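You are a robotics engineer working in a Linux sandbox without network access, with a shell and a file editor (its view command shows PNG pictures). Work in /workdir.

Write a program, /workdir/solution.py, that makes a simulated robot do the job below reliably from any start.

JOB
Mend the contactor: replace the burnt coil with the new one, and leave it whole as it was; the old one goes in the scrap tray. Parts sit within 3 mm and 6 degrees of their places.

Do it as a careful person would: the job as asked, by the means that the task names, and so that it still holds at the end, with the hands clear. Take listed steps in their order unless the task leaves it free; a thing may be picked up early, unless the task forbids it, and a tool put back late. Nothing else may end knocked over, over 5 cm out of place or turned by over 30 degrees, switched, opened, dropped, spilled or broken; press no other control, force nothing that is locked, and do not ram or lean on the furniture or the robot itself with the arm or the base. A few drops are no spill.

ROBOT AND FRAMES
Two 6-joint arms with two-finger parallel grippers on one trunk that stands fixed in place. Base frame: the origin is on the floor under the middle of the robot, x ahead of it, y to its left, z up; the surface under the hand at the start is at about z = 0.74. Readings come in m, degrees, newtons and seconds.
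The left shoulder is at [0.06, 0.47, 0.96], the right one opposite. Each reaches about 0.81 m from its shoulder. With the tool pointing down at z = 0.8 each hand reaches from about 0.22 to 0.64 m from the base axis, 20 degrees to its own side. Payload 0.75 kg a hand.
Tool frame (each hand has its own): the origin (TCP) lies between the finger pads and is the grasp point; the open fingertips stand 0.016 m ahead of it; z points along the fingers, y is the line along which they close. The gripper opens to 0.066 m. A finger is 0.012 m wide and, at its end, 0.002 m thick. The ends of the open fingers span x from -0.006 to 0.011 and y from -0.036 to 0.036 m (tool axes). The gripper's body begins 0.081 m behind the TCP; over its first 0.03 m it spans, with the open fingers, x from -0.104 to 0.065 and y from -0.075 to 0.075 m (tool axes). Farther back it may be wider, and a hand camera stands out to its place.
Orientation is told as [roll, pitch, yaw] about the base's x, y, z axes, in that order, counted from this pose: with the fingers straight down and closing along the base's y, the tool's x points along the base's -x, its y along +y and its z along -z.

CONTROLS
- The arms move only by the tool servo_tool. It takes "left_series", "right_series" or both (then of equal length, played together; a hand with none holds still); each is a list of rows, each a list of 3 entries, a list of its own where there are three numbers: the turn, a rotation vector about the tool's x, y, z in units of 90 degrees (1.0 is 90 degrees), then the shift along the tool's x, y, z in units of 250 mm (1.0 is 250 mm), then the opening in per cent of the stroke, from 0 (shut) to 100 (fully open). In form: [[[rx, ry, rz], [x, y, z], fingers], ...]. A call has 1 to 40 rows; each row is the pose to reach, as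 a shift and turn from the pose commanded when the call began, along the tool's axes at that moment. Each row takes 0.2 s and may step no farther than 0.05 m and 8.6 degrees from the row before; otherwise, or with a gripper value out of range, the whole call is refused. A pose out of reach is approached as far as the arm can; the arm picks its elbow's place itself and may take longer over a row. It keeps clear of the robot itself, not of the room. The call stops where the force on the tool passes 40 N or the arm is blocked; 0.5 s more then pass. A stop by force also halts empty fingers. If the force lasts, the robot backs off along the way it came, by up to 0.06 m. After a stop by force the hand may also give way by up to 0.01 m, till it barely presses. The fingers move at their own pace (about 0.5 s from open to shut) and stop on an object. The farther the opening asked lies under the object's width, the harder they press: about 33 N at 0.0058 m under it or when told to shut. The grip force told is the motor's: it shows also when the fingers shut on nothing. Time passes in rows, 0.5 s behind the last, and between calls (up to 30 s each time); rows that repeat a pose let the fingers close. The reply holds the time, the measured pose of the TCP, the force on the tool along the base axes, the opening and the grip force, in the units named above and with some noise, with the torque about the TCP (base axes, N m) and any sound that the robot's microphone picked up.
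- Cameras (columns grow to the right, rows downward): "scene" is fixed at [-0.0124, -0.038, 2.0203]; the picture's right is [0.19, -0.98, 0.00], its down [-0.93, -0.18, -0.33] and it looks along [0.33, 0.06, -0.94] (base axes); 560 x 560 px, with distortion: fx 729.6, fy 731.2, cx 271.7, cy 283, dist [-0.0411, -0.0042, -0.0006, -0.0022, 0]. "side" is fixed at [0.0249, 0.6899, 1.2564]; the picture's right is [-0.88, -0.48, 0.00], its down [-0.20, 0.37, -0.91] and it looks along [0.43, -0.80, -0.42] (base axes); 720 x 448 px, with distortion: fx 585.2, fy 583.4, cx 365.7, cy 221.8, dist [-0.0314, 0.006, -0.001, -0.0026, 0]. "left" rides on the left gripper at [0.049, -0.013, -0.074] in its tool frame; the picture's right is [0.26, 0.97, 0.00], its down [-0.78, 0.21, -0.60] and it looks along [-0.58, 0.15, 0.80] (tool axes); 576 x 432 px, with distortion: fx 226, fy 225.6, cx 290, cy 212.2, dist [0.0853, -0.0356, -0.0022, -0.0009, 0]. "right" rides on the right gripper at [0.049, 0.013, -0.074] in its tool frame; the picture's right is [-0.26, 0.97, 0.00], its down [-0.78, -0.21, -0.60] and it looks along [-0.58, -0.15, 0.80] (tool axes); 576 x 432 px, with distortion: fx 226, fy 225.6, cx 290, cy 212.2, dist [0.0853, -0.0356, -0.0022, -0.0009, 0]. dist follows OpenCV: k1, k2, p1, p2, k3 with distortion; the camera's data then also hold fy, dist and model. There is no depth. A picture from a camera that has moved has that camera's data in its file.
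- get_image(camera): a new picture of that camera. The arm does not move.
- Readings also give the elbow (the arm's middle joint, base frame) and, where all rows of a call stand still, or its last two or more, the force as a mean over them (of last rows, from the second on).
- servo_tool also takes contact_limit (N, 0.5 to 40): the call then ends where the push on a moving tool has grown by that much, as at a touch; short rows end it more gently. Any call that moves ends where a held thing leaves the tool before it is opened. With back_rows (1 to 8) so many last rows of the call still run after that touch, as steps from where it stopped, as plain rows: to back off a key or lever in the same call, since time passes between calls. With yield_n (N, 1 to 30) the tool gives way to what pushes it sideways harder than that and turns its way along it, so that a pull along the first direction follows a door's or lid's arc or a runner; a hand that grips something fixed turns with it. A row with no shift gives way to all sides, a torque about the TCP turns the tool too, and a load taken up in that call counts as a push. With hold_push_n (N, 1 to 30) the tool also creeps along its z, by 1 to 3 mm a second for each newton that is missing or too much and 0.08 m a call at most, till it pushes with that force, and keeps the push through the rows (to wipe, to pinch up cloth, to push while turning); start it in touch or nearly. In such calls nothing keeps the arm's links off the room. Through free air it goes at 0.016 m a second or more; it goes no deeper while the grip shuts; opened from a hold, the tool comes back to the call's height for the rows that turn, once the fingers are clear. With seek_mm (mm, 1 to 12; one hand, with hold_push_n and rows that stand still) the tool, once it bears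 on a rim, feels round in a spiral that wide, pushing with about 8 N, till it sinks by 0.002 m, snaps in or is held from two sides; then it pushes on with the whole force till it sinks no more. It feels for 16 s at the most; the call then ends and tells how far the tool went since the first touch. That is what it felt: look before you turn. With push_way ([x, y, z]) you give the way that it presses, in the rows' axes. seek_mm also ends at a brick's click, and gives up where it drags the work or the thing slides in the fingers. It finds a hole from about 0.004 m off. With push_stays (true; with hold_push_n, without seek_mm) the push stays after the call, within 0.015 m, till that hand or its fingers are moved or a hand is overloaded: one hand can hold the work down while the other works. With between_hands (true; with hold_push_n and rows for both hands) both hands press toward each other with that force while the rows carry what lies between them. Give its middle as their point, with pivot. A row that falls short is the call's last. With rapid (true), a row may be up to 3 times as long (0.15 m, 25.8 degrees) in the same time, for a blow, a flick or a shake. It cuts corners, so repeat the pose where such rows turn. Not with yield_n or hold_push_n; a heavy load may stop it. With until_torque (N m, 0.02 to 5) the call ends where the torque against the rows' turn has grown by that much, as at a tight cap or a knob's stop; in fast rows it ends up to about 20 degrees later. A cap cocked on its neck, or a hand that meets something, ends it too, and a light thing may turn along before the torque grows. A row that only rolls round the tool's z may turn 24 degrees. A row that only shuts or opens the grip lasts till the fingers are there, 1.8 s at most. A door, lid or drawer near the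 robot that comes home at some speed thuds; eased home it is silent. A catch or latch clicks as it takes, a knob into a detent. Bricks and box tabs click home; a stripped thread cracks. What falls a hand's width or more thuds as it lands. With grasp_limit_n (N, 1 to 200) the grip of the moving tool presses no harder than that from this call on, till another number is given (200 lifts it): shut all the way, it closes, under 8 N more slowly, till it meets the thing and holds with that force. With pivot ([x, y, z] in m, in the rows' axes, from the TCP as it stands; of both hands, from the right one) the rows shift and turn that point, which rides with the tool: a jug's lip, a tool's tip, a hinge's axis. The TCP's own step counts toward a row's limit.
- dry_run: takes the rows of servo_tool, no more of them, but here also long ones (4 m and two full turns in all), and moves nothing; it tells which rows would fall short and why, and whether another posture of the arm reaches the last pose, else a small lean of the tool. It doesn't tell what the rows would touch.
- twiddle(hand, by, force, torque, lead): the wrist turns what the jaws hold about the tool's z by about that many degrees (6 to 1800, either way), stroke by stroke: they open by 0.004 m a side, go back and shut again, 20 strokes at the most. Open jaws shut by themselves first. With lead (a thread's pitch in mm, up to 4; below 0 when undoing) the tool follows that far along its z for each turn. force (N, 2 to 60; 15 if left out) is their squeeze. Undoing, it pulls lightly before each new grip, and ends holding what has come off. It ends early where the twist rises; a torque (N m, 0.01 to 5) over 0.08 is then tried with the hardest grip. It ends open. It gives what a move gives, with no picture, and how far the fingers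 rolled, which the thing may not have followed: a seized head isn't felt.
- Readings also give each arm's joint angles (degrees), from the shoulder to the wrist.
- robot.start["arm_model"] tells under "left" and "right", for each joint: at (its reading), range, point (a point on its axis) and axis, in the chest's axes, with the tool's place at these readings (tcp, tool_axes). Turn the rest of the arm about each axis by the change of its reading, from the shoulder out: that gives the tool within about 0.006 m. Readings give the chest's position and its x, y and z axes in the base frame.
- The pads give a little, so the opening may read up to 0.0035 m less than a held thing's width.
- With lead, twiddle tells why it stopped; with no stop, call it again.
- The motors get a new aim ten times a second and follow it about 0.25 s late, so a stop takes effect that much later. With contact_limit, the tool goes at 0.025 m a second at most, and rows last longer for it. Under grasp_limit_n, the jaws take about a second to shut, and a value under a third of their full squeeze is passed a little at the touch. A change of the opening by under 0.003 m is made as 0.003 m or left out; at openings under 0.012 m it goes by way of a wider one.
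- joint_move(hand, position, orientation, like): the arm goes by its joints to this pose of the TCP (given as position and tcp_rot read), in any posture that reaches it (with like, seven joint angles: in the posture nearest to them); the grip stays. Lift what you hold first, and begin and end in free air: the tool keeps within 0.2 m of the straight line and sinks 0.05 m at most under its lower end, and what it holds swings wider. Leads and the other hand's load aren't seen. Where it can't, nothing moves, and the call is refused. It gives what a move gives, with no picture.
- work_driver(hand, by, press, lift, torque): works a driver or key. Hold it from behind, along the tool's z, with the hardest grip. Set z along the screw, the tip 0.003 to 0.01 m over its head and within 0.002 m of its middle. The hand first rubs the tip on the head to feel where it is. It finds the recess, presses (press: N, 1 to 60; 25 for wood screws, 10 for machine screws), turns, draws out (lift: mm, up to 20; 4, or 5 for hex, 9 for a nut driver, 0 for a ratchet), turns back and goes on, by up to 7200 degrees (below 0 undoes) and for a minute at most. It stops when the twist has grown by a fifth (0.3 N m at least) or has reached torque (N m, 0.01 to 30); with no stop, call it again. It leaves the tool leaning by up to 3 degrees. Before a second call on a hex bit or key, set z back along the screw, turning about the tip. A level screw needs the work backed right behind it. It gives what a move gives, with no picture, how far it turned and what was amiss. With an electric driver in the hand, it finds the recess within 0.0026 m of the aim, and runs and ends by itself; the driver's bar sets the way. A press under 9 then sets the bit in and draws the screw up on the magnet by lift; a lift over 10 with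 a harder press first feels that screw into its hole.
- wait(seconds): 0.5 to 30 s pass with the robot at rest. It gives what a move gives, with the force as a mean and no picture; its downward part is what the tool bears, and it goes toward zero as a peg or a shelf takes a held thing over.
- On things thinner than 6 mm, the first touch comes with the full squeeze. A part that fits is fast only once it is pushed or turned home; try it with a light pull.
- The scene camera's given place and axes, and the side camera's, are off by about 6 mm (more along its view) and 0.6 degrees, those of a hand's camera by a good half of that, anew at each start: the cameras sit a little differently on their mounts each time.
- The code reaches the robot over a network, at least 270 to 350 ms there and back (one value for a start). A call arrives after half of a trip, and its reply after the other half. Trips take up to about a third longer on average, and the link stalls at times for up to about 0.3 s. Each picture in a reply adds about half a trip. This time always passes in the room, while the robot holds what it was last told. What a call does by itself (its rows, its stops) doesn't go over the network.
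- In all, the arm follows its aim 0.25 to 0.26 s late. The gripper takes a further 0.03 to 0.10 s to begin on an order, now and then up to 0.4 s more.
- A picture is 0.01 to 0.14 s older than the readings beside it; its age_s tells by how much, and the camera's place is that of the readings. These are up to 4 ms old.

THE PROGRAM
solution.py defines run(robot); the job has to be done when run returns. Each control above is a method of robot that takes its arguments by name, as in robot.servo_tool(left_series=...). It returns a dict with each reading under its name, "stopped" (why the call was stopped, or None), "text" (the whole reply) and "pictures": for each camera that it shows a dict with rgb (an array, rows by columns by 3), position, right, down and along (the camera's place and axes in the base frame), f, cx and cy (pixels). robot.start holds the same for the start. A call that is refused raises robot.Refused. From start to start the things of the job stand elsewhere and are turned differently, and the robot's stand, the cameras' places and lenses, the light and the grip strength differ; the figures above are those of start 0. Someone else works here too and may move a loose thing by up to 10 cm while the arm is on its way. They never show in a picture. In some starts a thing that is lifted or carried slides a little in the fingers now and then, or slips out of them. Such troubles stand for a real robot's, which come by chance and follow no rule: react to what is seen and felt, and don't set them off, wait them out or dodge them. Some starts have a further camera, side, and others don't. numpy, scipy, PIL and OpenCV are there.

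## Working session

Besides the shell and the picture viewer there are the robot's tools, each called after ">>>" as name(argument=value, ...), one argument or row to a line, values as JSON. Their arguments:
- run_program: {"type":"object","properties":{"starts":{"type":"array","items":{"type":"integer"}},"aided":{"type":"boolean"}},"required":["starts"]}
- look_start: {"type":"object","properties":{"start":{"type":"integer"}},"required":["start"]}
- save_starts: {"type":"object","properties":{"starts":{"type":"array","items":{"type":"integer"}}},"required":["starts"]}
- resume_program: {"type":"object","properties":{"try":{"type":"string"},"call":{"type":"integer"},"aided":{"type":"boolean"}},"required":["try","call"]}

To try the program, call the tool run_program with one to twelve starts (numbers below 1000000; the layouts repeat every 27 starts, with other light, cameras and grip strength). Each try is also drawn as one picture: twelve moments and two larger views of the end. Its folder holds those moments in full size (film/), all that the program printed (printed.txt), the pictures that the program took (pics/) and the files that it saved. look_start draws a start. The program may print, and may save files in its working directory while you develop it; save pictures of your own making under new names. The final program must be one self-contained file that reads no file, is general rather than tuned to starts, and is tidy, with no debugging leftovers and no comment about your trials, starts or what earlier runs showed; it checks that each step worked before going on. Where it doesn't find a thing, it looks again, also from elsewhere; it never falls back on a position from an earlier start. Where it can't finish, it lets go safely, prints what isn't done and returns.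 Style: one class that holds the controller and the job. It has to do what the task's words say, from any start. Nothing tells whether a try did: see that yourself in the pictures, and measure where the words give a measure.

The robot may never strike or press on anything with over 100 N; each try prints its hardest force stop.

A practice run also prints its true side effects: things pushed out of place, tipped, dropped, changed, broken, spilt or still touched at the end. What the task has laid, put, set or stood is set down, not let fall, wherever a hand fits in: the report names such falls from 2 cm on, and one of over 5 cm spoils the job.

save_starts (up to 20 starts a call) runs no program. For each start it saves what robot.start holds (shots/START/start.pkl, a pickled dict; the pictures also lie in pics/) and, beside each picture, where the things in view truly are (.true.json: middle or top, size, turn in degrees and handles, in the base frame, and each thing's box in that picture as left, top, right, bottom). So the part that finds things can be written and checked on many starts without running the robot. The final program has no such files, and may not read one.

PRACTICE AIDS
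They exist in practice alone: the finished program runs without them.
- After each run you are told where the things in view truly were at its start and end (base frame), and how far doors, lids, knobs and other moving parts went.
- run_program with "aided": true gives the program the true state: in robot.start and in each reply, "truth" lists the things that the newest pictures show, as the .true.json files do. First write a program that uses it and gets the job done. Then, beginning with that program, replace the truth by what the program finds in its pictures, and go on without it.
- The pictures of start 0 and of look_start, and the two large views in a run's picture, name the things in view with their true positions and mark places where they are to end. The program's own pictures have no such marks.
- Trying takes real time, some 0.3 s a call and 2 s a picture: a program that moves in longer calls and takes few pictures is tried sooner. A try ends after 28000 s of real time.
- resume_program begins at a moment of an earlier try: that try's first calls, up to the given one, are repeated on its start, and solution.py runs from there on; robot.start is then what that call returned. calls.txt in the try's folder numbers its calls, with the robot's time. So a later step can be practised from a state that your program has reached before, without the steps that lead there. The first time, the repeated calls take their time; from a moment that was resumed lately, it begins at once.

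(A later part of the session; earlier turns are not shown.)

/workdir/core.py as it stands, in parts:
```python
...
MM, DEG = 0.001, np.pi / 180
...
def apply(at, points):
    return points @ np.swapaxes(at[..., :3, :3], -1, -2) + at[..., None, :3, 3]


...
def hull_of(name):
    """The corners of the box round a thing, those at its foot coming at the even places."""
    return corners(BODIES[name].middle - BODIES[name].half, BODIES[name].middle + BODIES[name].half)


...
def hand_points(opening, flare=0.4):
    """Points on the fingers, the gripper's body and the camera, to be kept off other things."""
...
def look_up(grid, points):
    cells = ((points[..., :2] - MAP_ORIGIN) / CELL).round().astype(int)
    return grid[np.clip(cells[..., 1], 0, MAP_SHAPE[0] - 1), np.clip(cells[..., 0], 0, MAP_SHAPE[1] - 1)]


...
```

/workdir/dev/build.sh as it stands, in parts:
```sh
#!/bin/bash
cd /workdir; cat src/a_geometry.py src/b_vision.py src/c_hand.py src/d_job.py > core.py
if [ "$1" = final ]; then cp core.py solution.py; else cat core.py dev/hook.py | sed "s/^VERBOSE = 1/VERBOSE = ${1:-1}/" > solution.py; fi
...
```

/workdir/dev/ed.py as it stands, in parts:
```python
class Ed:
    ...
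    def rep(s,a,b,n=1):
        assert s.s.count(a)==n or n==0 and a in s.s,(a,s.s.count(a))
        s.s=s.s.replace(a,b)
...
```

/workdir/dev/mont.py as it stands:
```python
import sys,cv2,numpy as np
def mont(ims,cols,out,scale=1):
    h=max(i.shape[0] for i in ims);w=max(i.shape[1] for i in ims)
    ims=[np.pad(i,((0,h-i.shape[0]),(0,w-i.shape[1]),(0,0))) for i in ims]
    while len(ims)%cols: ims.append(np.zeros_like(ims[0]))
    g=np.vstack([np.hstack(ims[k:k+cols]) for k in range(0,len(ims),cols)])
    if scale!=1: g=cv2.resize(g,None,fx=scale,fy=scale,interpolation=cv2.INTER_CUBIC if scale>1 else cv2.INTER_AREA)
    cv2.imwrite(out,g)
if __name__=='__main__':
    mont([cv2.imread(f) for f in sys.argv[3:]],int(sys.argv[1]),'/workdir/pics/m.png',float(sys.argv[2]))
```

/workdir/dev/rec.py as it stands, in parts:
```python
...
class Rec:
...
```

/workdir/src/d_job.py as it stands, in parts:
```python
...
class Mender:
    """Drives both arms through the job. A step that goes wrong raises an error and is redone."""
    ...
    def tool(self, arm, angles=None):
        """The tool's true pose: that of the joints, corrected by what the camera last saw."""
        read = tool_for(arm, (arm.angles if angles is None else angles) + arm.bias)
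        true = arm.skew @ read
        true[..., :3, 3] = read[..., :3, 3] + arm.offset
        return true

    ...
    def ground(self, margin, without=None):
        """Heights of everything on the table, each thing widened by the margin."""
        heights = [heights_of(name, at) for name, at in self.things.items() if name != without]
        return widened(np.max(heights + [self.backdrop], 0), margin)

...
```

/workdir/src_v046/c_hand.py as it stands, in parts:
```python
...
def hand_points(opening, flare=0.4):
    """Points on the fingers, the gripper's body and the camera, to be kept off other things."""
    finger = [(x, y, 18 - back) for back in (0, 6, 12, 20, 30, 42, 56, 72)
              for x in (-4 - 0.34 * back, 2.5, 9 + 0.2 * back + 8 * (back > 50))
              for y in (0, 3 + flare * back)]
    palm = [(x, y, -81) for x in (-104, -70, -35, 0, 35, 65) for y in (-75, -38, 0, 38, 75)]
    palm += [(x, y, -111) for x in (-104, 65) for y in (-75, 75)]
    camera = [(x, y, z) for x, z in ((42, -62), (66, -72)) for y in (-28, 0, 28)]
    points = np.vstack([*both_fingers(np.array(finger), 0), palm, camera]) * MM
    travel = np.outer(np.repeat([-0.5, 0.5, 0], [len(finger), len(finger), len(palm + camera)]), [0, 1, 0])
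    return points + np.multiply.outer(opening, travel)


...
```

```bash
cd /workdir; grep -v '^     mv\|^   fit\|mount' runs/046_start160/log.txt | cut -c1-260
```

```text
  t=399 p0 SEARCH armature 0.67/86 [360.13 297.77] up=[0. 0. 1.]; 0.66/86 [360.04 297.68] up=[0. 0. 1.]; 0.47/77 [608.35 -56.05] up=[0. 0. 1.];
  t=403 p1 SEARCH armature 0.90/188 [357.72 299.83] up=[1. 0. 0.]; 0.90/188 [357.74 299.85] up=[-1.  0.  0.]; 0.90/188 [357.73 299.87] up=[-1.  0.  0.];
t=403 call 4 p2 PLAN armature->seat left via=aside up=[1. 0. 0.]>[0. 1. 0.] from [357.22 313.31 762.18] lean -40 span 0.298 roll -31 to [427.82  20.   791.49] lean 50 span 0.501 roll -112
  t=426 descend touch=True e=[-0.71  0.26 20.58] F=[-11.4, 2.9, 15.9]
  t=429 descend touch=False e=[-0.01 -0.04  2.96] F=[9.5, -2.0, -10.4]
  t=432 grip 15.5 F=[1.4, -1.5, 3.8] skew=[-0.07  0.45  0.38] off=[-12.84   4.08   5.97] bias=[-0.17  0.47  0.22  2.33 -3.59  1.36]
  t=443 descend touch=True e=[ 0.84 -2.28 24.76] F=[-3.6, 5.8, 9.7]
t=449 call 30 p6 PLAN armature->seat left via=aside up=[0. 1. 0.]>[0. 0. 1.] from [440.12  26.35 791.49] lean 50 span 0.473 roll 110 to [369.54 310.46 758.18] lean -40 span 0.475 roll 7
  t=479 descend touch=False e=[ 0.71 -1.4   1.67] F=[0.3, 1.7, 5.2]
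  t=482 grip 19.5 F=[-9.6, 7.5, 6.3] skew=[-0.27 -0.05 -0.18] off=[-11.34   2.98   5.71] bias=[-0.17  0.47  0.22  2.33 -3.59  1.36]
  t=489 call 51 HEARD None STOP stopped in row 30 (left hand): the force on the tool passed its limit at 40 N (the readings are from after the stop); the commanded pose is now the measured one F=[0.9, 0.0, 1.4] w=19.5
Trouble: stopped in row 30 (left hand): the force on the tool passed its limit at 40 N (the readings are from after the stop); the commanded pose is now the measured one.
  t=491 p10 grip moved [ 1.18  0.25 -1.33] [-0.07  0.45 -0.07]
  t=499 p11 grip moved [-4.05  1.01  3.82] [-0.05 -0.97  0.42]
  t=506 descend touch=True e=[ 0.31  0.09 18.84] F=[-17.5, 1.3, 11.0]
t=513 call 68 p13 PLAN armature->seat left via=seat up=[-0. -0.  1.]>[0. 0. 1.] from [560.84 322.   764.03] lean 15 span 0.510 roll 88 to [502.67 155.01 810.13] lean 15 span 0.517 roll 66
  t=528 descend touch=False e=[ 0.84 -0.44  1.13] F=[-4.0, 1.4, 4.7]
  t=532 grip 19.5 F=[-10.4, 1.6, 4.9] skew=[-0.01  0.01  0.36] off=[-10.59   1.18   8.25] bias=[-0.17  0.47  0.22  2.33 -3.59  1.36]
  t=538 p16 grip moved [ 1.28 -0.32 -1.38] [ 0.23  0.18 -0.16]
  t=544 p17 entered [-2.09  0.74  7.61] [0.15 0.35 0.08]
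  t=548 descend touch=True e=[ 0.24 -0.28  8.51] F=[-2.9, 4.3, 15.1]
  t=548 sunk True [ 0.3  -0.31  0.51] [-0.05 -0.15  0.13]
  t=554 SEATED? armature [ 0.61 -0.27  0.07] [-0.    0.   -0.18]
t=554 call 97 p19 PLAN carrier->seat left via=seat up=[ 0. -0.  1.]>[0. 0. 1.] from [461.94 322.2  764.03] lean 15 span 0.414 roll 92 to [502.67 155.01 817.03] lean 15 span 0.518 roll 66
  t=565 descend touch=False e=[-0.87 -0.69 -0.13] F=[-1.6, 0.0, 5.6]
  t=569 grip 31.4 F=[-5.4, 0.6, 4.1] skew=[ 0.05 -0.73  0.77] off=[-9.86 -2.67  6.1 ] bias=[-0.18  0.47  0.2   2.36 -3.61  1.37]
  t=579 p23 entered [ 0.19 -0.12  6.41] [0.08 0.12 0.12]
  t=584 descend touch=True e=[ 0.85 -1.2   7.78] F=[-19.2, 12.9, 11.7]
  t=584 sunk True [ 0.77 -1.23 -0.22] [-0.07  0.13 -0.2 ]
  t=589 SEATED? carrier [ 0.11 -0.77  0.14] [-0.01 -0.   -0.17]
t=589 call 124 p25 PLAN cover->seat left via=seat up=[-0.  0.  1.]>[0. 0. 1.] from [360.23 181.21 770.16] lean 10 span 0.394 roll 60 to [502.61 175.43 822.16] lean 10 span 0.517 roll 63
  t=602 descend touch=False e=[ 1.49  0.73 -0.67] F=[-5.2, 3.7, 5.7]
  t=608 grip 55.4 F=[3.7, -2.9, -1.3] skew=[-0.4  -0.76  0.25] off=[-9.94 -0.84  5.34] bias=[-0.19  0.47  0.19  2.38 -3.61  1.37]
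  t=620 p29 entered [ 0.41 -0.94  6.06] [-0.62 -0.39 -0.23]
  t=626 descend touch=True e=[ 0.14 -0.68 11.99] F=[-13.9, 8.0, 12.1]
  t=633 descend touch=True e=[ 0.23 -0.56 11.28] F=[-5.7, 4.4, 12.6]
  t=633 sunk True [ 0.21 -0.6   3.31] [-0.07  0.26  0.25]
  t=638 SEATED? cover [0.15 0.12 0.55] [ 0.   -0.   -0.01]
  t=642 grip 0.0 F=[11.2, -5.1, -2.6] skew=[-0.62 -0.18  0.05] off=[-11.42   3.26   7.77] bias=[-0.16  0.47  0.17  2.32 -3.62  1.41]
  t=653 call 166 HEARD snap STOP None F=[6.9, -1.9, 24.3] w=0.0
END t 661.3 calls 170 pics 31 cpu 33
```

```bash
cd /workdir; grep -n 't=48[2-9]\|t=49[01]' runs/046_start160/log.txt | cut -c1-260; cat dev/rec.py; cat dev/full.py; sed -n 250,262p runs/046_start160/calls.txt | cut -c1-200
```

```text
75:  t=482 grip 19.5 F=[-9.6, 7.5, 6.3] skew=[-0.27 -0.05 -0.18] off=[-11.34   2.98   5.71] bias=[-0.17  0.47  0.22  2.33 -3.59  1.36]
76:  t=489 call 51 HEARD None STOP stopped in row 30 (left hand): the force on the tool passed its limit at 40 N (the readings are from after the stop); the commanded pose is now the measured one F=[0.9, 0.0, 1.4] w=19.5
77:     mv t=489 travel n=23 z=45.8 e=[-0.62  3.46 13.3 ] want=[  6.8   -0.75   2.03  82.8   49.38 -99.6 ] miss=[ 0.3  -1.55  0.37  0.21  1.92  1.  ] F=[0.9, 0.0, 1.4]
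79:     mv t=491 glide n=4 z=71.7 e=[-1.71  0.37 -4.13] want=[ 0.   -3.75  0.35  0.    3.36  0.55] miss=[-0.1   0.51  0.18  0.   -0.29 -0.75] F=[15.7, -7.5, -10.0]
83:  t=491 p10 grip moved [ 1.18  0.25 -1.33] [-0.07  0.45 -0.07]
import sys,pickle,glob,time,json
exec(open('/workdir/core.py').read())
sys.path.insert(0,'/workdir/dev')
from mont import mont
np.set_printoptions(suppress=True,precision=2,linewidth=170)
class Rec:
    def __init__(s,run):
        s.dir=glob.glob(f'/workdir/runs/{run}')[0]; d=pickle.load(open(s.dir+'/record.pkl','rb')); s.__dict__.update(d)
        s.calls=[i for i,c in enumerate(s.log) if c[0]=='get_image']
    def picture(s,n):
        i=s.calls[n]; cam,p=list(s.log[i][2]['pictures'].items())[0]
        if p.get('rgb') is not None: return dict(p,rgb=cv2.imdecode(p['rgb'],1))
        fs=sorted(f for f in glob.glob(s.dir+'/pics/*.png') if not f.split('/')[-1].startswith('000_'))
        fs.sort(key=lambda f:int(f.split('/')[-1].split('_')[0]))
        return dict(p,rgb=cv2.imread(fs[n])[...,::-1].copy())
    def view(s,f):
        v=view_of(s.picture(f['pic']),f['camera'].copy()); v.free=np.unpackbits(f['free'])[:v.free.size].reshape(v.free.shape); return v
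    def fits_of(s,n): return [f for f in s.fits if f['pic']==n]
def drawfit(view,moving,fixed,im=None,s=2,col=(0,255,255)):
    if im is None:
        im=cv2.resize((np.clip((view.tone**2-8)/255,0,1)**.7*255).astype(np.uint8)[...,::-1],None,fx=s,fy=s,interpolation=cv2.INTER_CUBIC)
    e=outline(view,moving,fixed)
    off=np.arange(-1,1.1,.25)
    r=response(view.sharp,e,e.pixels[:,None]+off[:,None]*e.normals[:,None]).max(1) if len(e.pixels) else []
    for u,c,k in zip(e.pixels,e.crease,r): cv2.circle(im,tuple(np.round(((u+.5)*s-.5)*16).astype(int).tolist()),14,(255,0,255) if k<.2 else (255,255,0) if c else col,-1,cv2.LINE_AA,4)
    return im,e
def crop(view,moving,fixed,size=540,pad=14):
    e=outline(view,moving,fixed); lo,hi=e.pixels.min(0)-pad,e.pixels.max(0)+pad; c=(lo+hi)/2; h=(hi-lo).max()/2
    s=max(2,int(size/2/h)+1); im,_=drawfit(view,moving,fixed,s=s)
    return cv2.resize(cv2.getRectSubPix(im,(int(2*h*s),)*2,tuple(((c+.5)*s).tolist())),(size,size),interpolation=cv2.INTER_AREA)
# usage: full.py run:pic ...
exec(open('/workdir/dev/rec.py').read())
ims=[];C={}
for a in sys.argv[1:]:
    r,n=a.split(':');R=C.setdefault(r,Rec(r));im=R.picture(int(n))['rgb'][...,::-1].copy();im=cv2.resize(im,(576,432));cv2.putText(im,a,(5,20),0,.6,(0,0,255),2);ims.append(im)
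mont(ims,3,'/workdir/pics/m.png')
250 477.0 s servo_tool
251 478.0 s servo_tool
252 479.0 s servo_tool
253 480.0 s servo_tool
254 481.5 s servo_tool
255 488.6 s servo_tool
256 489.6 s servo_tool
257 491.2 s servo_tool
258 491.5 s get_image
259 498.6 s servo_tool
260 498.9 s get_image
261 500.4 s servo_tool
262 501.4 s servo_tool
```

```bash
cd /workdir; cat > dev/w1.py <<'E'
exec(open('/workdir/dev/rec.py').read())
import zlib
R=Rec('046_start160')
name,kw,o=R.log[50]
print(o['text'][:1500])
S=pickle.loads(zlib.decompress(R.states[51][2])) if 51 in R.states else None
print(R.states.keys())
arm=SimpleNamespace(**S['arms'][0]); m=Mender.__new__(Mender); vars(m).update(S['rest']); m.arms=[arm,SimpleNamespace(**S['arms'][1])]
mv=[x for x in R.moves if abs(x['t']-488.6)<.3][0]
print(mv['q0']/DEG,mv['qg']/DEG,mv['q1']/DEG)
for q in (mv['qg'],mv['q1']):
    t=m.tool(arm,q); P=apply(t,hand_points(.0195)); g=look_up(m.ground(0),P); i=np.argsort(P[:,2]-g)[:6]
    print(t.round(3)); print(np.c_[P[i]*1000,(P[i,2]-g[i])*1000,hand_points(.0195)[i]*1000])
    print(apply(t@arm.grip,hull_of('armature'))*1000)
for k,v in m.things.items(): print(k,v[:3,3]*1000)
print(np.array([r[0]+r[1] for r in kw['left_series']])*[90,90,90,250,250,250])
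E
python3 dev/w1.py
```

```text
time: 488.6
left_position: [0.3658, 0.3125, 0.7881]
left_tcp_rot: [-0.9, 44.0, -42.7]
left_wrist_force: [0.9, 0.0, 1.4]
left_moment: [-1.49, -1.66, -0.35]
left_grip_width: 0.0195
left_gripper_force: 32.8
left_joint angles: [31.3, 45.0, 0.0, 86.3, -7.0, 92.2, -8.5]
left_elbow: [0.2769, 0.338, 1.13]
right_position: [0.3254, -0.4696, 0.9822]
right_tcp_rot: [-0.1, -0.3, 0.2]
right_wrist_force: [1.0, 0.2, 0.0]
right_moment: [-0.02, 0.0, -0.05]
right_grip_width: 0.066
right_gripper_force: 0.1
right_joint angles: [0.1, -15.7, 0.0, 121.7, -0.1, 73.7, -0.1]
right_elbow: [0.0361, -0.47, 1.2649]
left joints allow a turn about the tool's z of: [160.0, -180.0]
chest position: [-0.0005, 0.0001, 0.96]
chest axes: [[1.0, 0.0, 0.0003], [0.0, 1.0, -0.0001], [-0.0003, 0.0001, 1.0]]
stops so far: 1, the hardest at 40 N
stopped in row 30 (left hand): the force on the tool passed its limit at 40 N (the readings are from after the stop); the commanded pose is now the measured one
dict_keys([0, 30, 51, 68, 79, 97, 108, 124, 138, 169])
[-38.4  -31.42  72.59 -76.    40.91 107.1 ] [-31.59 -32.17  74.62   6.8   90.29   7.5 ] [-31.29 -33.71  74.98   7.01  92.21   8.5 ]
[[-0.54  0.71 -0.46  0.37]
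 [ 0.54  0.71  0.46  0.31]
 [ 0.65  0.   -0.76  0.77]
 [ 0.    0.    0.    1.  ]]
[[354.34 307.63 756.23  16.23  -4.   -12.75  18.  ]
 [356.46 309.75 756.23  16.23  -4.    -9.75  18.  ]
 [370.25 323.54 756.23  16.23  -4.     9.75  18.  ]
 [372.37 325.66 756.23  16.23  -4.    12.75  18.  ]
 [356.5  302.07 759.43  19.43  -6.04 -15.15  12.  ]
 [360.32 305.89 759.43  19.43  -6.04  -9.75  12.  ]]
[[340.2  353.94 753.7 ]
 [340.2  353.94 769.7 ]
 [393.94 300.2  753.7 ]
 [393.94 300.2  769.7 ]
 [326.06 339.8  753.7 ]
 [326.06 339.8  769.7 ]
 [379.8  286.06 753.7 ]
 [379.8  286.06 769.7 ]]
[[-0.52  0.71 -0.47  0.37]
 [ 0.54  0.7   0.47  0.31]
 [ 0.66 -0.01 -0.75  0.79]
 [ 0.    0.    0.    1.  ]]
[[371.6  329.17 769.55  29.55  -4.    12.75  18.  ]
 [369.46 327.06 769.57  29.57  -4.     9.75  18.  ]
 [355.59 313.36 769.73  29.73  -4.    -9.75  18.  ]
 [353.45 311.25 769.76  29.76  -4.   -12.75  18.  ]
 [377.2  326.95 772.66  32.66  -6.04  15.15  12.  ]
 [373.35 323.16 772.7   32.7   -6.04   9.75  12.  ]]
[[339.59 357.66 767.63]
 [339.83 357.6  783.62]
 [392.96 303.57 766.59]
 [393.21 303.51 782.59]
 [325.35 343.61 767.79]
 [325.6  343.55 783.79]
 [378.73 289.52 766.75]
 [378.98 289.46 782.75]]
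base [502.67 152.77 740.  ]
tray [368.98 -69.36 740.  ]
cover [360.25 158.55 740.  ]
carrier [461.93 319.95 740.  ]
burnt coil [369.86 -72.69 744.  ]
new coil [502.79 152.41 752.13]
[[  -0.4    -1.07    1.31  -27.38   -0.93  -18.71]
 [  -0.34   -0.97    1.31  -35.03   -2.19  -25.34]
 [  -0.34   -0.94    1.39  -43.43   -3.05  -32.1 ]
 [   2.87    1.81   -1.44  -34.83  -12.24  -38.74]
 [   5.88    4.89   -4.16  -27.62  -21.67  -45.94]
 [   8.74    8.62   -7.2   -18.9   -31.89  -55.24]
 [  10.76   12.24   -9.61  -28.06  -39.05  -76.82]
 [  12.81   16.77  -12.78  -23.78  -48.11  -93.16]
 [  14.43   21.66  -16.12  -12.73  -55.65 -105.68]
 [  15.54   26.85  -19.51   -0.43  -62.   -118.59]
 [  16.1    32.34  -22.96   12.33  -67.27 -132.47]
 [  16.02   38.02  -26.4    26.31  -70.93 -146.16]
 [  15.27   43.84  -29.8    40.5   -73.11 -160.34]
 [  15.6    47.9   -32.41   58.07  -77.36 -163.46]
 [  15.83   52.    -34.97   75.02  -81.78 -167.33]
 [  14.91   55.12  -36.64   82.97  -82.19 -174.67]
 [  13.86   58.25  -38.29   90.61  -82.46 -182.27]
 [  12.56   61.41  -39.94  100.78  -82.09 -187.99]
 [  11.15   64.55  -41.54  110.61  -81.66 -193.98]
 [   9.48   67.71  -43.14  121.17  -80.71 -199.41]
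 [   7.69   70.85  -44.67  131.38  -79.71 -205.09]
 [   5.65   73.98  -46.16  138.33  -78.57 -213.26]
 [   3.47   77.07  -47.59  144.88  -77.31 -221.6 ]
 [   1.03   80.14  -48.99  152.65  -75.59 -228.88]
 [  -1.55   83.15  -50.31  160.    -73.76 -236.3 ]
 [  -4.4    86.11  -51.62  169.68  -71.38 -241.68]
 [  -7.39   89.01  -52.8   178.98  -68.96 -247.21]
 [  -7.67   88.65  -52.69  190.57  -67.26 -237.75]
 [  -8.36   87.78  -52.53  197.69  -61.2  -228.04]
 [  -8.4    87.8   -52.57  208.47  -60.23 -219.64]]
```

View /workdir/runs/046_start160/film.png

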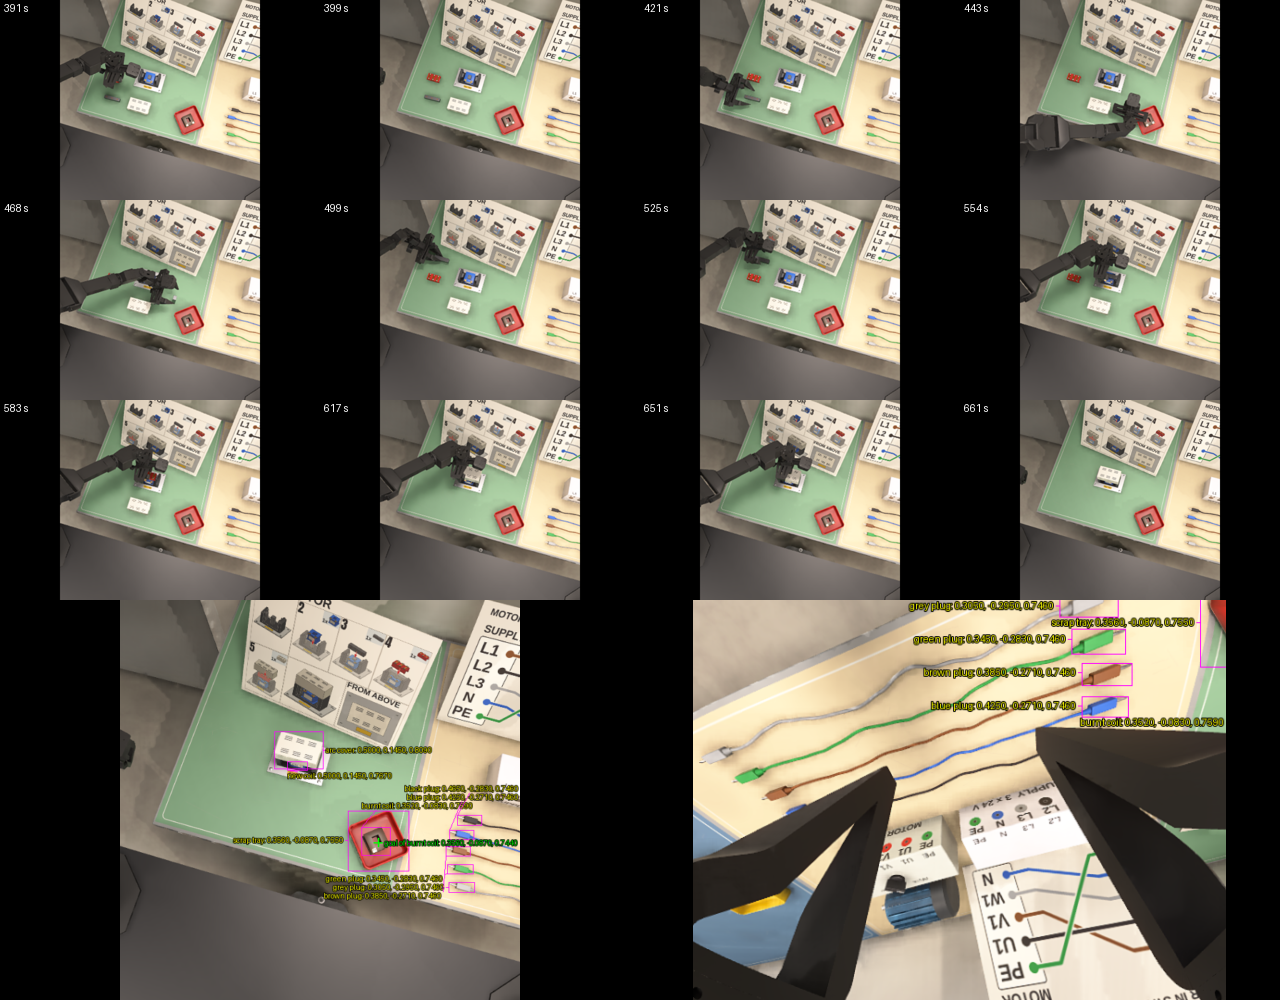

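```bash
cd /workdir; python3 - <<'E'
exec(open('/workdir/dev/ed.py').read())
with Ed('src/c_hand.py') as e:
    e.rep("""    palm = [(x, y, -81) for x in (-104, -70, -35, 0, 35, 65) for y in (-75, -38, 0, 38, 75)]
    palm += [(x, y, -111) for x in (-104, 65) for y in (-75, 75)]
""", """    palm = [(x, y, z) for x in (-104, -70, -35, 0, 35, 65) for y in (-75, -38, 0, 38, 75)
            for z in ((-81, -111, -141) if x in (-104, 65) else (-81,))]
""")
E
dev/build.sh 2
```

```text
1534 core.py
```

>>> run_program(
  starts=[164,165,166,167,168,169,170,171,172,173,174,175],
)

```text
start 164: the program ran to its end; ended at 402 s after 252 calls; force stops 0; side effects: none; picture: runs/047_start164/film.png
truly, at the start (base frame, m): new coil middle [0.34, 0.041, 0.755], turned -177.0 degrees; arc cover middle [0.45, 0.095, 0.809], turned -90.0 degrees; burnt coil middle [0.45, 0.095, 0.767], turned -90.0 degrees; scrap tray top [0.412, -0.08, 0.744], turned -176.0 degrees; scrap tray middle [0.412, -0.08, 0.755], turned -176.0 degrees; brown plug middle [0.335, -0.321, 0.746], turned -90.0 degrees; blue plug middle [0.375, -0.321, 0.746], turned -90.0 degrees; green plug middle [0.295, -0.333, 0.746], turned -90.0 degrees; black plug middle [0.415, -0.333, 0.746], turned -90.0 degrees; grey plug middle [0.255, -0.345, 0.746], turned -90.0 degrees; leaflet middle [0.636, 0.079, 0.873], turned -82.0 degrees
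truly, at the end (base frame, m): new coil middle [0.45, 0.095, 0.767], turned -91.0 degrees; arc cover middle [0.45, 0.095, 0.809], turned -90.0 degrees; burnt coil middle [0.411, -0.08, 0.759], turned 140.0 degrees; scrap tray top [0.412, -0.08, 0.744], turned -176.0 degrees; green plug middle [0.295, -0.333, 0.746], turned -90.0 degrees; grey plug middle [0.255, -0.345, 0.746], turned -90.0 degrees; brown plug middle [0.335, -0.321, 0.746], turned -90.0 degrees; blue plug middle [0.375, -0.321, 0.746], turned -90.0 degrees; black plug middle [0.415, -0.333, 0.746], turned -90.0 degrees
  t=393 call 248 HEARD snap STOP None F=[5.1, -2.2, 21.6] w=0.0
END t 401.8 calls 252 pics 46 cpu 53

start 165: the program ran to its end; ended at 514 s after 80 calls; force stops 0; side effects: none; picture: runs/047_start165/film.png
truly, at the start (base frame, m): new coil middle [0.299, -0.109, 0.755], turned -146.0 degrees; arc cover middle [0.35, -0.005, 0.809], turned -90.0 degrees; burnt coil middle [0.35, -0.005, 0.767], turned -90.0 degrees; scrap tray top [0.355, -0.22, 0.744], turned -90.0 degrees; scrap tray middle [0.355, -0.22, 0.755], turned -90.0 degrees; leaflet middle [0.572, -0.047, 0.873], turned -79.0 degrees; blue plug middle [0.275, -0.421, 0.746], turned -90.0 degrees; black plug middle [0.315, -0.433, 0.746], turned -90.0 degrees; brown plug middle [0.235, -0.421, 0.746], turned -90.0 degrees; green plug middle [0.195, -0.433, 0.746], turned -90.0 degrees
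truly, at the end (base frame, m): new coil middle [0.299, -0.109, 0.755], turned -146.0 degrees; arc cover middle [0.35, -0.005, 0.809], turned -90.0 degrees; burnt coil middle [0.35, -0.005, 0.767], turned -90.0 degrees; scrap tray top [0.355, -0.22, 0.744], turned -90.0 degrees; black plug middle [0.315, -0.433, 0.746], turned -90.0 degrees; blue plug middle [0.275, -0.421, 0.746], turned -90.0 degrees; brown plug middle [0.235, -0.421, 0.746], turned -90.0 degrees; green plug middle [0.195, -0.433, 0.746], turned -90.0 degrees; scrap tray middle [0.355, -0.22, 0.755], turned -90.0 degrees; wiring chart middle [0.649, -0.52, 0.873], turned -90.0 degrees
Trouble: the cover can't be taken as it lies.
Trouble: the cover can't be taken as it lies.
Trouble: the cover can't be taken as it lies.
Trouble: the cover can't be taken as it lies.
Trouble: the cover can't be taken as it lies.
Not done: cover to aside, carrier to aside, armature to aside, burnt coil to tray, new coi
END t 513.8 calls 80 pics 23 cpu 449

start 166: the program ran to its end; ended at 509 s after 297 calls; force stops 0; side effects: none; picture: runs/047_start166/film.png
truly, at the start (base frame, m): new coil middle [0.329, 0.031, 0.755], turned 119.0 degrees; arc cover middle [0.45, 0.095, 0.809], turned -90.0 degrees; burnt coil middle [0.45, 0.095, 0.767], turned -90.0 degrees; scrap tray top [0.455, -0.12, 0.744], turned -90.0 degrees; scrap tray middle [0.455, -0.12, 0.755], turned -90.0 degrees; blue plug middle [0.375, -0.321, 0.746], turned -90.0 degrees; brown plug middle [0.335, -0.321, 0.746], turned -90.0 degrees; black plug middle [0.415, -0.333, 0.746], turned -90.0 degrees; green plug middle [0.295, -0.333, 0.746], turned -90.0 degrees; grey plug middle [0.255, -0.345, 0.746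], turned -90.0 degrees; leaflet middle [0.654, 0.085, 0.873], turned -92.0 degrees
truly, at the end (base frame, m): new coil middle [0.45, 0.095, 0.767], turned -90.0 degrees; arc cover middle [0.45, 0.095, 0.809], turned -90.0 degrees; burnt coil middle [0.454, -0.121, 0.759], turned -135.0 degrees; scrap tray top [0.455, -0.119, 0.744], turned -90.0 degrees; green plug middle [0.295, -0.333, 0.746], turned -90.0 degrees; grey plug middle [0.255, -0.345, 0.746], turned -90.0 degrees; brown plug middle [0.335, -0.321, 0.746], turned -90.0 degrees; blue plug middle [0.375, -0.321, 0.746], turned -90.0 degrees; black plug middle [0.415, -0.333, 0.746], turned -90.0 degrees; scrap tray middle [0.455, -0.119, 0.755], turned -90.0 degrees; wiring chart middle [0.749, -0.42, 0.873], turned -90.0 degrees
Trouble: the new coil is not where it was expected.
  t=499 call 293 HEARD snap STOP None F=[3.9, -4.1, 24.3] w=0.0
END t 508.8 calls 297 pics 55 cpu 76

start 167: the program ran to its end; ended at 495 s after 314 calls; force stops 0; side effects: none; picture: runs/047_start167/film.png
truly, at the start (base frame, m): new coil middle [0.353, 0.118, 0.755], turned -172.0 degrees; arc cover middle [0.45, 0.045, 0.809], turned -90.0 degrees; burnt coil middle [0.45, 0.045, 0.767], turned -90.0 degrees; scrap tray top [0.455, -0.17, 0.744], turned -90.0 degrees; scrap tray middle [0.455, -0.17, 0.755], turned -90.0 degrees; brown plug middle [0.335, -0.371, 0.746], turned -90.0 degrees; blue plug middle [0.375, -0.371, 0.746], turned -90.0 degrees; green plug middle [0.295, -0.383, 0.746], turned -90.0 degrees; black plug middle [0.415, -0.383, 0.746], turned -90.0 degrees; grey plug middle [0.255, -0.395, 0.746], turned -90.0 degrees; leaflet middle [0.695, 0.024,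 0.873], turned -76.0 degrees
truly, at the end (base frame, m): new coil middle [0.451, 0.044, 0.767], turned -90.0 degrees; arc cover middle [0.45, 0.045, 0.809], turned -90.0 degrees; burnt coil middle [0.455, -0.17, 0.759], turned 135.0 degrees; scrap tray top [0.455, -0.17, 0.744], turned -90.0 degrees; brown plug middle [0.335, -0.371, 0.746], turned -90.0 degrees; green plug middle [0.295, -0.383, 0.746], turned -90.0 degrees; blue plug middle [0.375, -0.371, 0.746], turned -90.0 degrees; grey plug middle [0.255, -0.395, 0.746], turned -90.0 degrees; black plug middle [0.415, -0.383, 0.746], turned -90.0 degrees; scrap tray middle [0.455, -0.17, 0.755], turned -90.0 degrees; wiring chart middle [0.749, -0.47, 0.873], turned -90.0 degrees
Trouble: the armature is not where it was expected.
  t=486 call 310 HEARD snap STOP None F=[4.9, -2.0, 23.2] w=0.0
END t 494.7 calls 314 pics 57 cpu 68

start 168: the program ran to its end; ended at 635 s after 363 calls; force stops 0; side effects: none; picture: runs/047_start168/film.png
truly, at the start (base frame, m): new coil middle [0.476, 0.073, 0.755], turned 66.0 degrees; arc cover middle [0.35, 0.045, 0.809], turned -90.0 degrees; burnt coil middle [0.35, 0.045, 0.767], turned -90.0 degrees; scrap tray top [0.355, -0.17, 0.744], turned -90.0 degrees; scrap tray middle [0.355, -0.17, 0.755], turned -90.0 degrees; leaflet middle [0.63, -0.017, 0.873], turned -92.0 degrees; black plug middle [0.315, -0.383, 0.746], turned -90.0 degrees; blue plug middle [0.275, -0.371, 0.746], turned -90.0 degrees; brown plug middle [0.235, -0.371, 0.746], turned -90.0 degrees; green plug middle [0.195, -0.383, 0.746], turned -90.0 degrees; wiring chart middle [0.649, -0.47, 0.873], turned -90.0 degrees
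truly, at the end (base frame, m): new coil middle [0.351, 0.045, 0.767], turned -90.0 degrees; arc cover middle [0.35, 0.045, 0.809], turned -90.0 degrees; burnt coil middle [0.357, -0.173, 0.759], turned -106.0 degrees; scrap tray top [0.355, -0.17, 0.744], turned -90.0 degrees; black plug middle [0.315, -0.383, 0.746], turned -90.0 degrees; blue plug middle [0.275, -0.371, 0.746], turned -90.0 degrees; brown plug middle [0.235, -0.371, 0.746], turned -90.0 degrees; green plug middle [0.195, -0.383, 0.746], turned -90.0 degrees; grey plug middle [0.155, -0.395, 0.746], turned -90.0 degrees; wiring chart middle [0.649, -0.47, 0.873], turned -90.0 degrees; scrap tray middle [0.355, -0.17, 0.755], turned -90.0 degrees
Trouble: the new coil is not where it was expected.
Trouble: the armature left the fingers.
Trouble: the carrier left the fingers.
Trouble: the cover left the fingers.
  t=625 call 359 HEARD snap STOP None F=[4.0, -4.4, 24.0] w=0.0
END t 634.4 calls 363 pics 68 cpu 119

start 169: the program ran to its end; ended at 346 s after 216 calls; force stops 0; side effects: none; picture: runs/047_start169/film.png
truly, at the start (base frame, m): new coil middle [0.491, 0.188, 0.755], turned 89.0 degrees; arc cover middle [0.4, 0.145, 0.809], turned -90.0 degrees; burnt coil middle [0.4, 0.145, 0.767], turned -90.0 degrees; scrap tray top [0.405, -0.07, 0.744], turned -90.0 degrees; scrap tray middle [0.405, -0.07, 0.755], turned -90.0 degrees; brown plug middle [0.285, -0.271, 0.746], turned -90.0 degrees; blue plug middle [0.325, -0.271, 0.746], turned -90.0 degrees; green plug middle [0.245, -0.283, 0.746], turned -90.0 degrees; black plug middle [0.365, -0.283, 0.746], turned -90.0 degrees; grey plug middle [0.205, -0.295, 0.746], turned -90.0 degrees
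truly, at the end (base frame, m): new coil middle [0.4, 0.145, 0.767], turned -90.0 degrees; arc cover middle [0.4, 0.145, 0.809], turned -90.0 degrees; burnt coil middle [0.405, -0.07, 0.759], turned -45.0 degrees; scrap tray top [0.405, -0.07, 0.744], turned -90.0 degrees; black plug middle [0.365, -0.283, 0.746], turned -90.0 degrees; blue plug middle [0.325, -0.271, 0.746], turned -90.0 degrees; brown plug middle [0.285, -0.271, 0.746], turned -90.0 degrees; green plug middle [0.245, -0.283, 0.746], turned -90.0 degrees; grey plug middle [0.205, -0.295, 0.746], turned -90.0 degrees; wiring chart middle [0.699, -0.37, 0.873], turned -90.0 degrees
  t=337 call 212 HEARD snap STOP None F=[-3.3, 3.1, 20.0] w=0.0
END t 345.8 calls 216 pics 43 cpu 46

start 170: the program ran to its end; ended at 473 s after 290 calls; force stops 0; side effects: none; picture: runs/047_start170/film.png
truly, at the start (base frame, m): new coil middle [0.314, -0.069, 0.755], turned 100.0 degrees; arc cover middle [0.4, 0.045, 0.809], turned -90.0 degrees; burnt coil middle [0.4, 0.045, 0.767], turned -90.0 degrees; scrap tray top [0.405, -0.17, 0.744], turned -90.0 degrees; scrap tray middle [0.405, -0.17, 0.755], turned -90.0 degrees; blue plug middle [0.325, -0.371, 0.746], turned -90.0 degrees; black plug middle [0.365, -0.383, 0.746], turned -90.0 degrees; brown plug middle [0.285, -0.371, 0.746], turned -90.0 degrees; green plug middle [0.245, -0.383, 0.746], turned -90.0 degrees; grey plug middle [0.205, -0.395, 0.746], turned -90.0 degrees; leaflet middle [0.717, 0.089, 0.873], turned -89.0 degrees
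truly, at the end (base frame, m): new coil middle [0.401, 0.044, 0.767], turned -90.0 degrees; arc cover middle [0.4, 0.045, 0.809], turned -90.0 degrees; burnt coil middle [0.402, -0.169, 0.759], turned -180.0 degrees; scrap tray top [0.405, -0.17, 0.744], turned -90.0 degrees; blue plug middle [0.325, -0.371, 0.746], turned -90.0 degrees; black plug middle [0.365, -0.383, 0.746], turned -90.0 degrees; brown plug middle [0.285, -0.371, 0.746], turned -90.0 degrees; green plug middle [0.245, -0.383, 0.746], turned -90.0 degrees; grey plug middle [0.205, -0.395, 0.746], turned -90.0 degrees; scrap tray middle [0.405, -0.17, 0.755], turned -90.0 degrees; wiring chart middle [0.699, -0.47, 0.873], turned -90.0 degrees
Trouble: the cover left the fingers.
  t=464 call 286 HEARD snap STOP None F=[5.7, -4.2, 22.5] w=0.0
END t 472.8 calls 290 pics 52 cpu 66

start 171: the program ran to its end; ended at 406 s after 263 calls; force stops 0; side effects: none; picture: runs/047_start171/film.png
truly, at the start (base frame, m): new coil middle [0.291, -0.033, 0.755], turned -134.0 degrees; arc cover middle [0.45, 0.095, 0.809], turned -90.0 degrees; burnt coil middle [0.45, 0.095, 0.767], turned -90.0 degrees; scrap tray top [0.319, -0.144, 0.744], turned -1.0 degrees; scrap tray middle [0.319, -0.144, 0.755], turned -1.0 degrees; blue plug middle [0.375, -0.321, 0.746], turned -90.0 degrees; brown plug middle [0.335, -0.321, 0.746], turned -90.0 degrees; black plug middle [0.415, -0.333, 0.746], turned -90.0 degrees; leaflet middle [0.643, 0.019, 0.873], turned -90.0 degrees; green plug middle [0.295, -0.333, 0.746], turned -90.0 degrees; grey plug middle [0.255, -0.345, 0.746], turned -90.0 degrees
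truly, at the end (base frame, m): new coil middle [0.451, 0.095, 0.767], turned -90.0 degrees; arc cover middle [0.45, 0.095, 0.809], turned -90.0 degrees; burnt coil middle [0.318, -0.144, 0.759], turned -136.0 degrees; scrap tray top [0.319, -0.143, 0.744], turned -1.0 degrees; green plug middle [0.295, -0.333, 0.746], turned -90.0 degrees; grey plug middle [0.255, -0.345, 0.746], turned -90.0 degrees; brown plug middle [0.335, -0.321, 0.746], turned -90.0 degrees; blue plug middle [0.375, -0.321, 0.746], turned -90.0 degrees; black plug middle [0.415, -0.333, 0.746], turned -90.0 degrees; scrap tray middle [0.319, -0.143, 0.755], turned -1.0 degrees; wiring chart middle [0.749, -0.42, 0.873], turned -90.0 degrees
  t=397 call 259 HEARD snap STOP None F=[9.8, -8.2, 26.3] w=0.0
END t 405.6 calls 263 pics 47 cpu 51

start 172: the program ran to its end; ended at 391 s after 259 calls; force stops 0; side effects: none; picture: runs/047_start172/film.png
truly, at the start (base frame, m): new coil middle [0.329, 0.025, 0.755], turned 70.0 degrees; arc cover middle [0.5, 0.145, 0.809], turned -90.0 degrees; burnt coil middle [0.5, 0.145, 0.767], turned -90.0 degrees; scrap tray top [0.487, 0.009, 0.744], turned -84.0 degrees; scrap tray middle [0.487, 0.009, 0.755], turned -84.0 degrees; brown plug middle [0.385, -0.271, 0.746], turned -90.0 degrees; green plug middle [0.345, -0.283, 0.746], turned -90.0 degrees; blue plug middle [0.425, -0.271, 0.746], turned -90.0 degrees; grey plug middle [0.305, -0.295, 0.746], turned -90.0 degrees; black plug middle [0.465, -0.283, 0.746], turned -90.0 degrees
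truly, at the end (base frame, m): new coil middle [0.501, 0.145, 0.767], turned -90.0 degrees; arc cover middle [0.5, 0.145, 0.809], turned -90.0 degrees; burnt coil middle [0.487, 0.008, 0.759], turned -39.0 degrees; scrap tray top [0.487, 0.009, 0.744], turned -84.0 degrees; grey plug middle [0.305, -0.295, 0.746], turned -90.0 degrees; green plug middle [0.345, -0.283, 0.746], turned -90.0 degrees; brown plug middle [0.385, -0.271, 0.746], turned -90.0 degrees; blue plug middle [0.425, -0.271, 0.746], turned -90.0 degrees; black plug middle [0.465, -0.283, 0.746], turned -90.0 degrees
  t=382 call 255 HEARD snap STOP None F=[-11.8, 9.1, 21.4] w=0.0
END t 391.0 calls 259 pics 47 cpu 55

start 173: the program ran to its end; ended at 506 s after 307 calls; force stops 0; side effects: none; picture: runs/047_start173/film.png
truly, at the start (base frame, m): new coil middle [0.322, -0.048, 0.755], turned 125.0 degrees; arc cover middle [0.5, 0.095, 0.809], turned -90.0 degrees; burnt coil middle [0.5, 0.095, 0.767], turned -90.0 degrees; scrap tray top [0.493, -0.067, 0.744], turned -106.0 degrees; scrap tray middle [0.493, -0.067, 0.755], turned -106.0 degrees; brown plug middle [0.385, -0.321, 0.746], turned -90.0 degrees; green plug middle [0.345, -0.333, 0.746], turned -90.0 degrees; blue plug middle [0.425, -0.321, 0.746], turned -90.0 degrees; grey plug middle [0.305, -0.345, 0.746], turned -90.0 degrees; black plug middle [0.465, -0.333, 0.746], turned -90.0 degrees
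truly, at the end (base frame, m): new coil middle [0.5, 0.095, 0.767], turned -91.0 degrees; arc cover middle [0.5, 0.095, 0.809], turned -90.0 degrees; burnt coil middle [0.493, -0.067, 0.759], turned -46.0 degrees; scrap tray top [0.493, -0.067, 0.744], turned -106.0 degrees; grey plug middle [0.305, -0.345, 0.746], turned -90.0 degrees; green plug middle [0.345, -0.333, 0.746], turned -90.0 degrees; brown plug middle [0.385, -0.321, 0.746], turned -90.0 degrees; blue plug middle [0.425, -0.321, 0.746], turned -90.0 degrees; black plug middle [0.465, -0.333, 0.746], turned -90.0 degrees
Trouble: the armature left the fingers.
  t=496 call 303 HEARD snap STOP None F=[1.4, 0.8, 18.2] w=0.0
END t 505.9 calls 307 pics 55 cpu 66

start 174: the program ran to its end; ended at 1281 s after 256 calls; force stops 0; side effects: none; picture: runs/047_start174/film.png
truly, at the start (base frame, m): new coil middle [0.332, -0.021, 0.755], turned 150.0 degrees; arc cover middle [0.45, 0.195, 0.809], turned -90.0 degrees; burnt coil middle [0.45, 0.195, 0.767], turned -90.0 degrees; scrap tray top [0.325, 0.156, 0.744], turned 11.0 degrees; scrap tray middle [0.325, 0.156, 0.755], turned 11.0 degrees; brown plug middle [0.335, -0.221, 0.746], turned -90.0 degrees; blue plug middle [0.375, -0.221, 0.746], turned -90.0 degrees; green plug middle [0.295, -0.233, 0.746], turned -90.0 degrees; black plug middle [0.415, -0.233, 0.746], turned -90.0 degrees; leaflet middle [0.632, 0.168, 0.873], turned -85.0 degrees; grey plug middle [0.255, -0.245, 0.746], turned -90.0 degrees
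truly, at the end (base frame, m): new coil middle [0.332, -0.021, 0.755], turned 150.0 degrees; iron armature middle [0.386, 0.419, 0.748], turned -90.0 degrees; contact carrier middle [0.446, 0.358, 0.75], turned -89.0 degrees; arc cover middle [0.308, 0.336, 0.757], turned -90.0 degrees; burnt coil middle [0.451, 0.195, 0.767], turned -90.0 degrees; scrap tray top [0.325, 0.156, 0.744], turned 11.0 degrees; grey plug middle [0.255, -0.245, 0.746], turned -90.0 degrees; green plug middle [0.295, -0.233, 0.746], turned -90.0 degrees; brown plug middle [0.335, -0.221, 0.746], turned -90.0 degrees; black plug middle [0.415, -0.233, 0.746], turned -90.0 degrees; blue plug middle [0.375, -0.221, 0.746], turned -90.0 degrees; scrap tray middle [0.325, 0.156, 0.755], turned 11.0 degrees; leaflet middle [0.632, 0.168, 0.873], turned -85.0 degrees
Trouble: the burnt coil left the fingers.
Trouble: the burnt coil was not found.
Trouble: the burnt coil was not found.
Trouble: the burnt coil was not found.
Trouble: the burnt coil was not found.
Not done: burnt coil to tray, new coil to seat, armature to seat, carrier to seat, cover t
END t 1280.4 calls 256 pics 83 cpu 829

start 175: the program ran to its end; ended at 419 s after 266 calls; force stops 0; side effects: none; picture: runs/047_start175/film.png
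truly, at the start (base frame, m): new coil middle [0.414, 0.008, 0.755], turned 75.0 degrees; arc cover middle [0.55, 0.195, 0.809], turned -90.0 degrees; burnt coil middle [0.55, 0.195, 0.767], turned -90.0 degrees; scrap tray top [0.542, 0.047, 0.744], turned 68.0 degrees; green plug middle [0.395, -0.233, 0.746], turned -90.0 degrees; grey plug middle [0.355, -0.245, 0.746], turned -90.0 degrees; brown plug middle [0.435, -0.221, 0.746], turned -90.0 degrees; blue plug middle [0.475, -0.221, 0.746], turned -90.0 degrees; black plug middle [0.515, -0.233, 0.746], turned -90.0 degrees; scrap tray middle [0.542, 0.047, 0.755], turned 68.0 degrees; leaflet middle [0.783, 0.144, 0.873], turned -79.0 degrees
truly, at the end (base frame, m): new coil middle [0.551, 0.194, 0.767], turned -90.0 degrees; arc cover middle [0.55, 0.195, 0.809], turned -90.0 degrees; burnt coil middle [0.544, 0.044, 0.759], turned -36.0 degrees; scrap tray top [0.542, 0.047, 0.744], turned 68.0 degrees; grey plug middle [0.355, -0.245, 0.746], turned -90.0 degrees; green plug middle [0.395, -0.233, 0.746], turned -90.0 degrees; brown plug middle [0.435, -0.221, 0.746], turned -90.0 degrees; blue plug middle [0.475, -0.221, 0.746], turned -90.0 degrees; black plug middle [0.515, -0.233, 0.746], turned -90.0 degrees
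  t=410 call 262 HEARD snap STOP None F=[-3.8, 5.6, 23.5] w=0.0
END t 419.0 calls 266 pics 50 cpu 54
```

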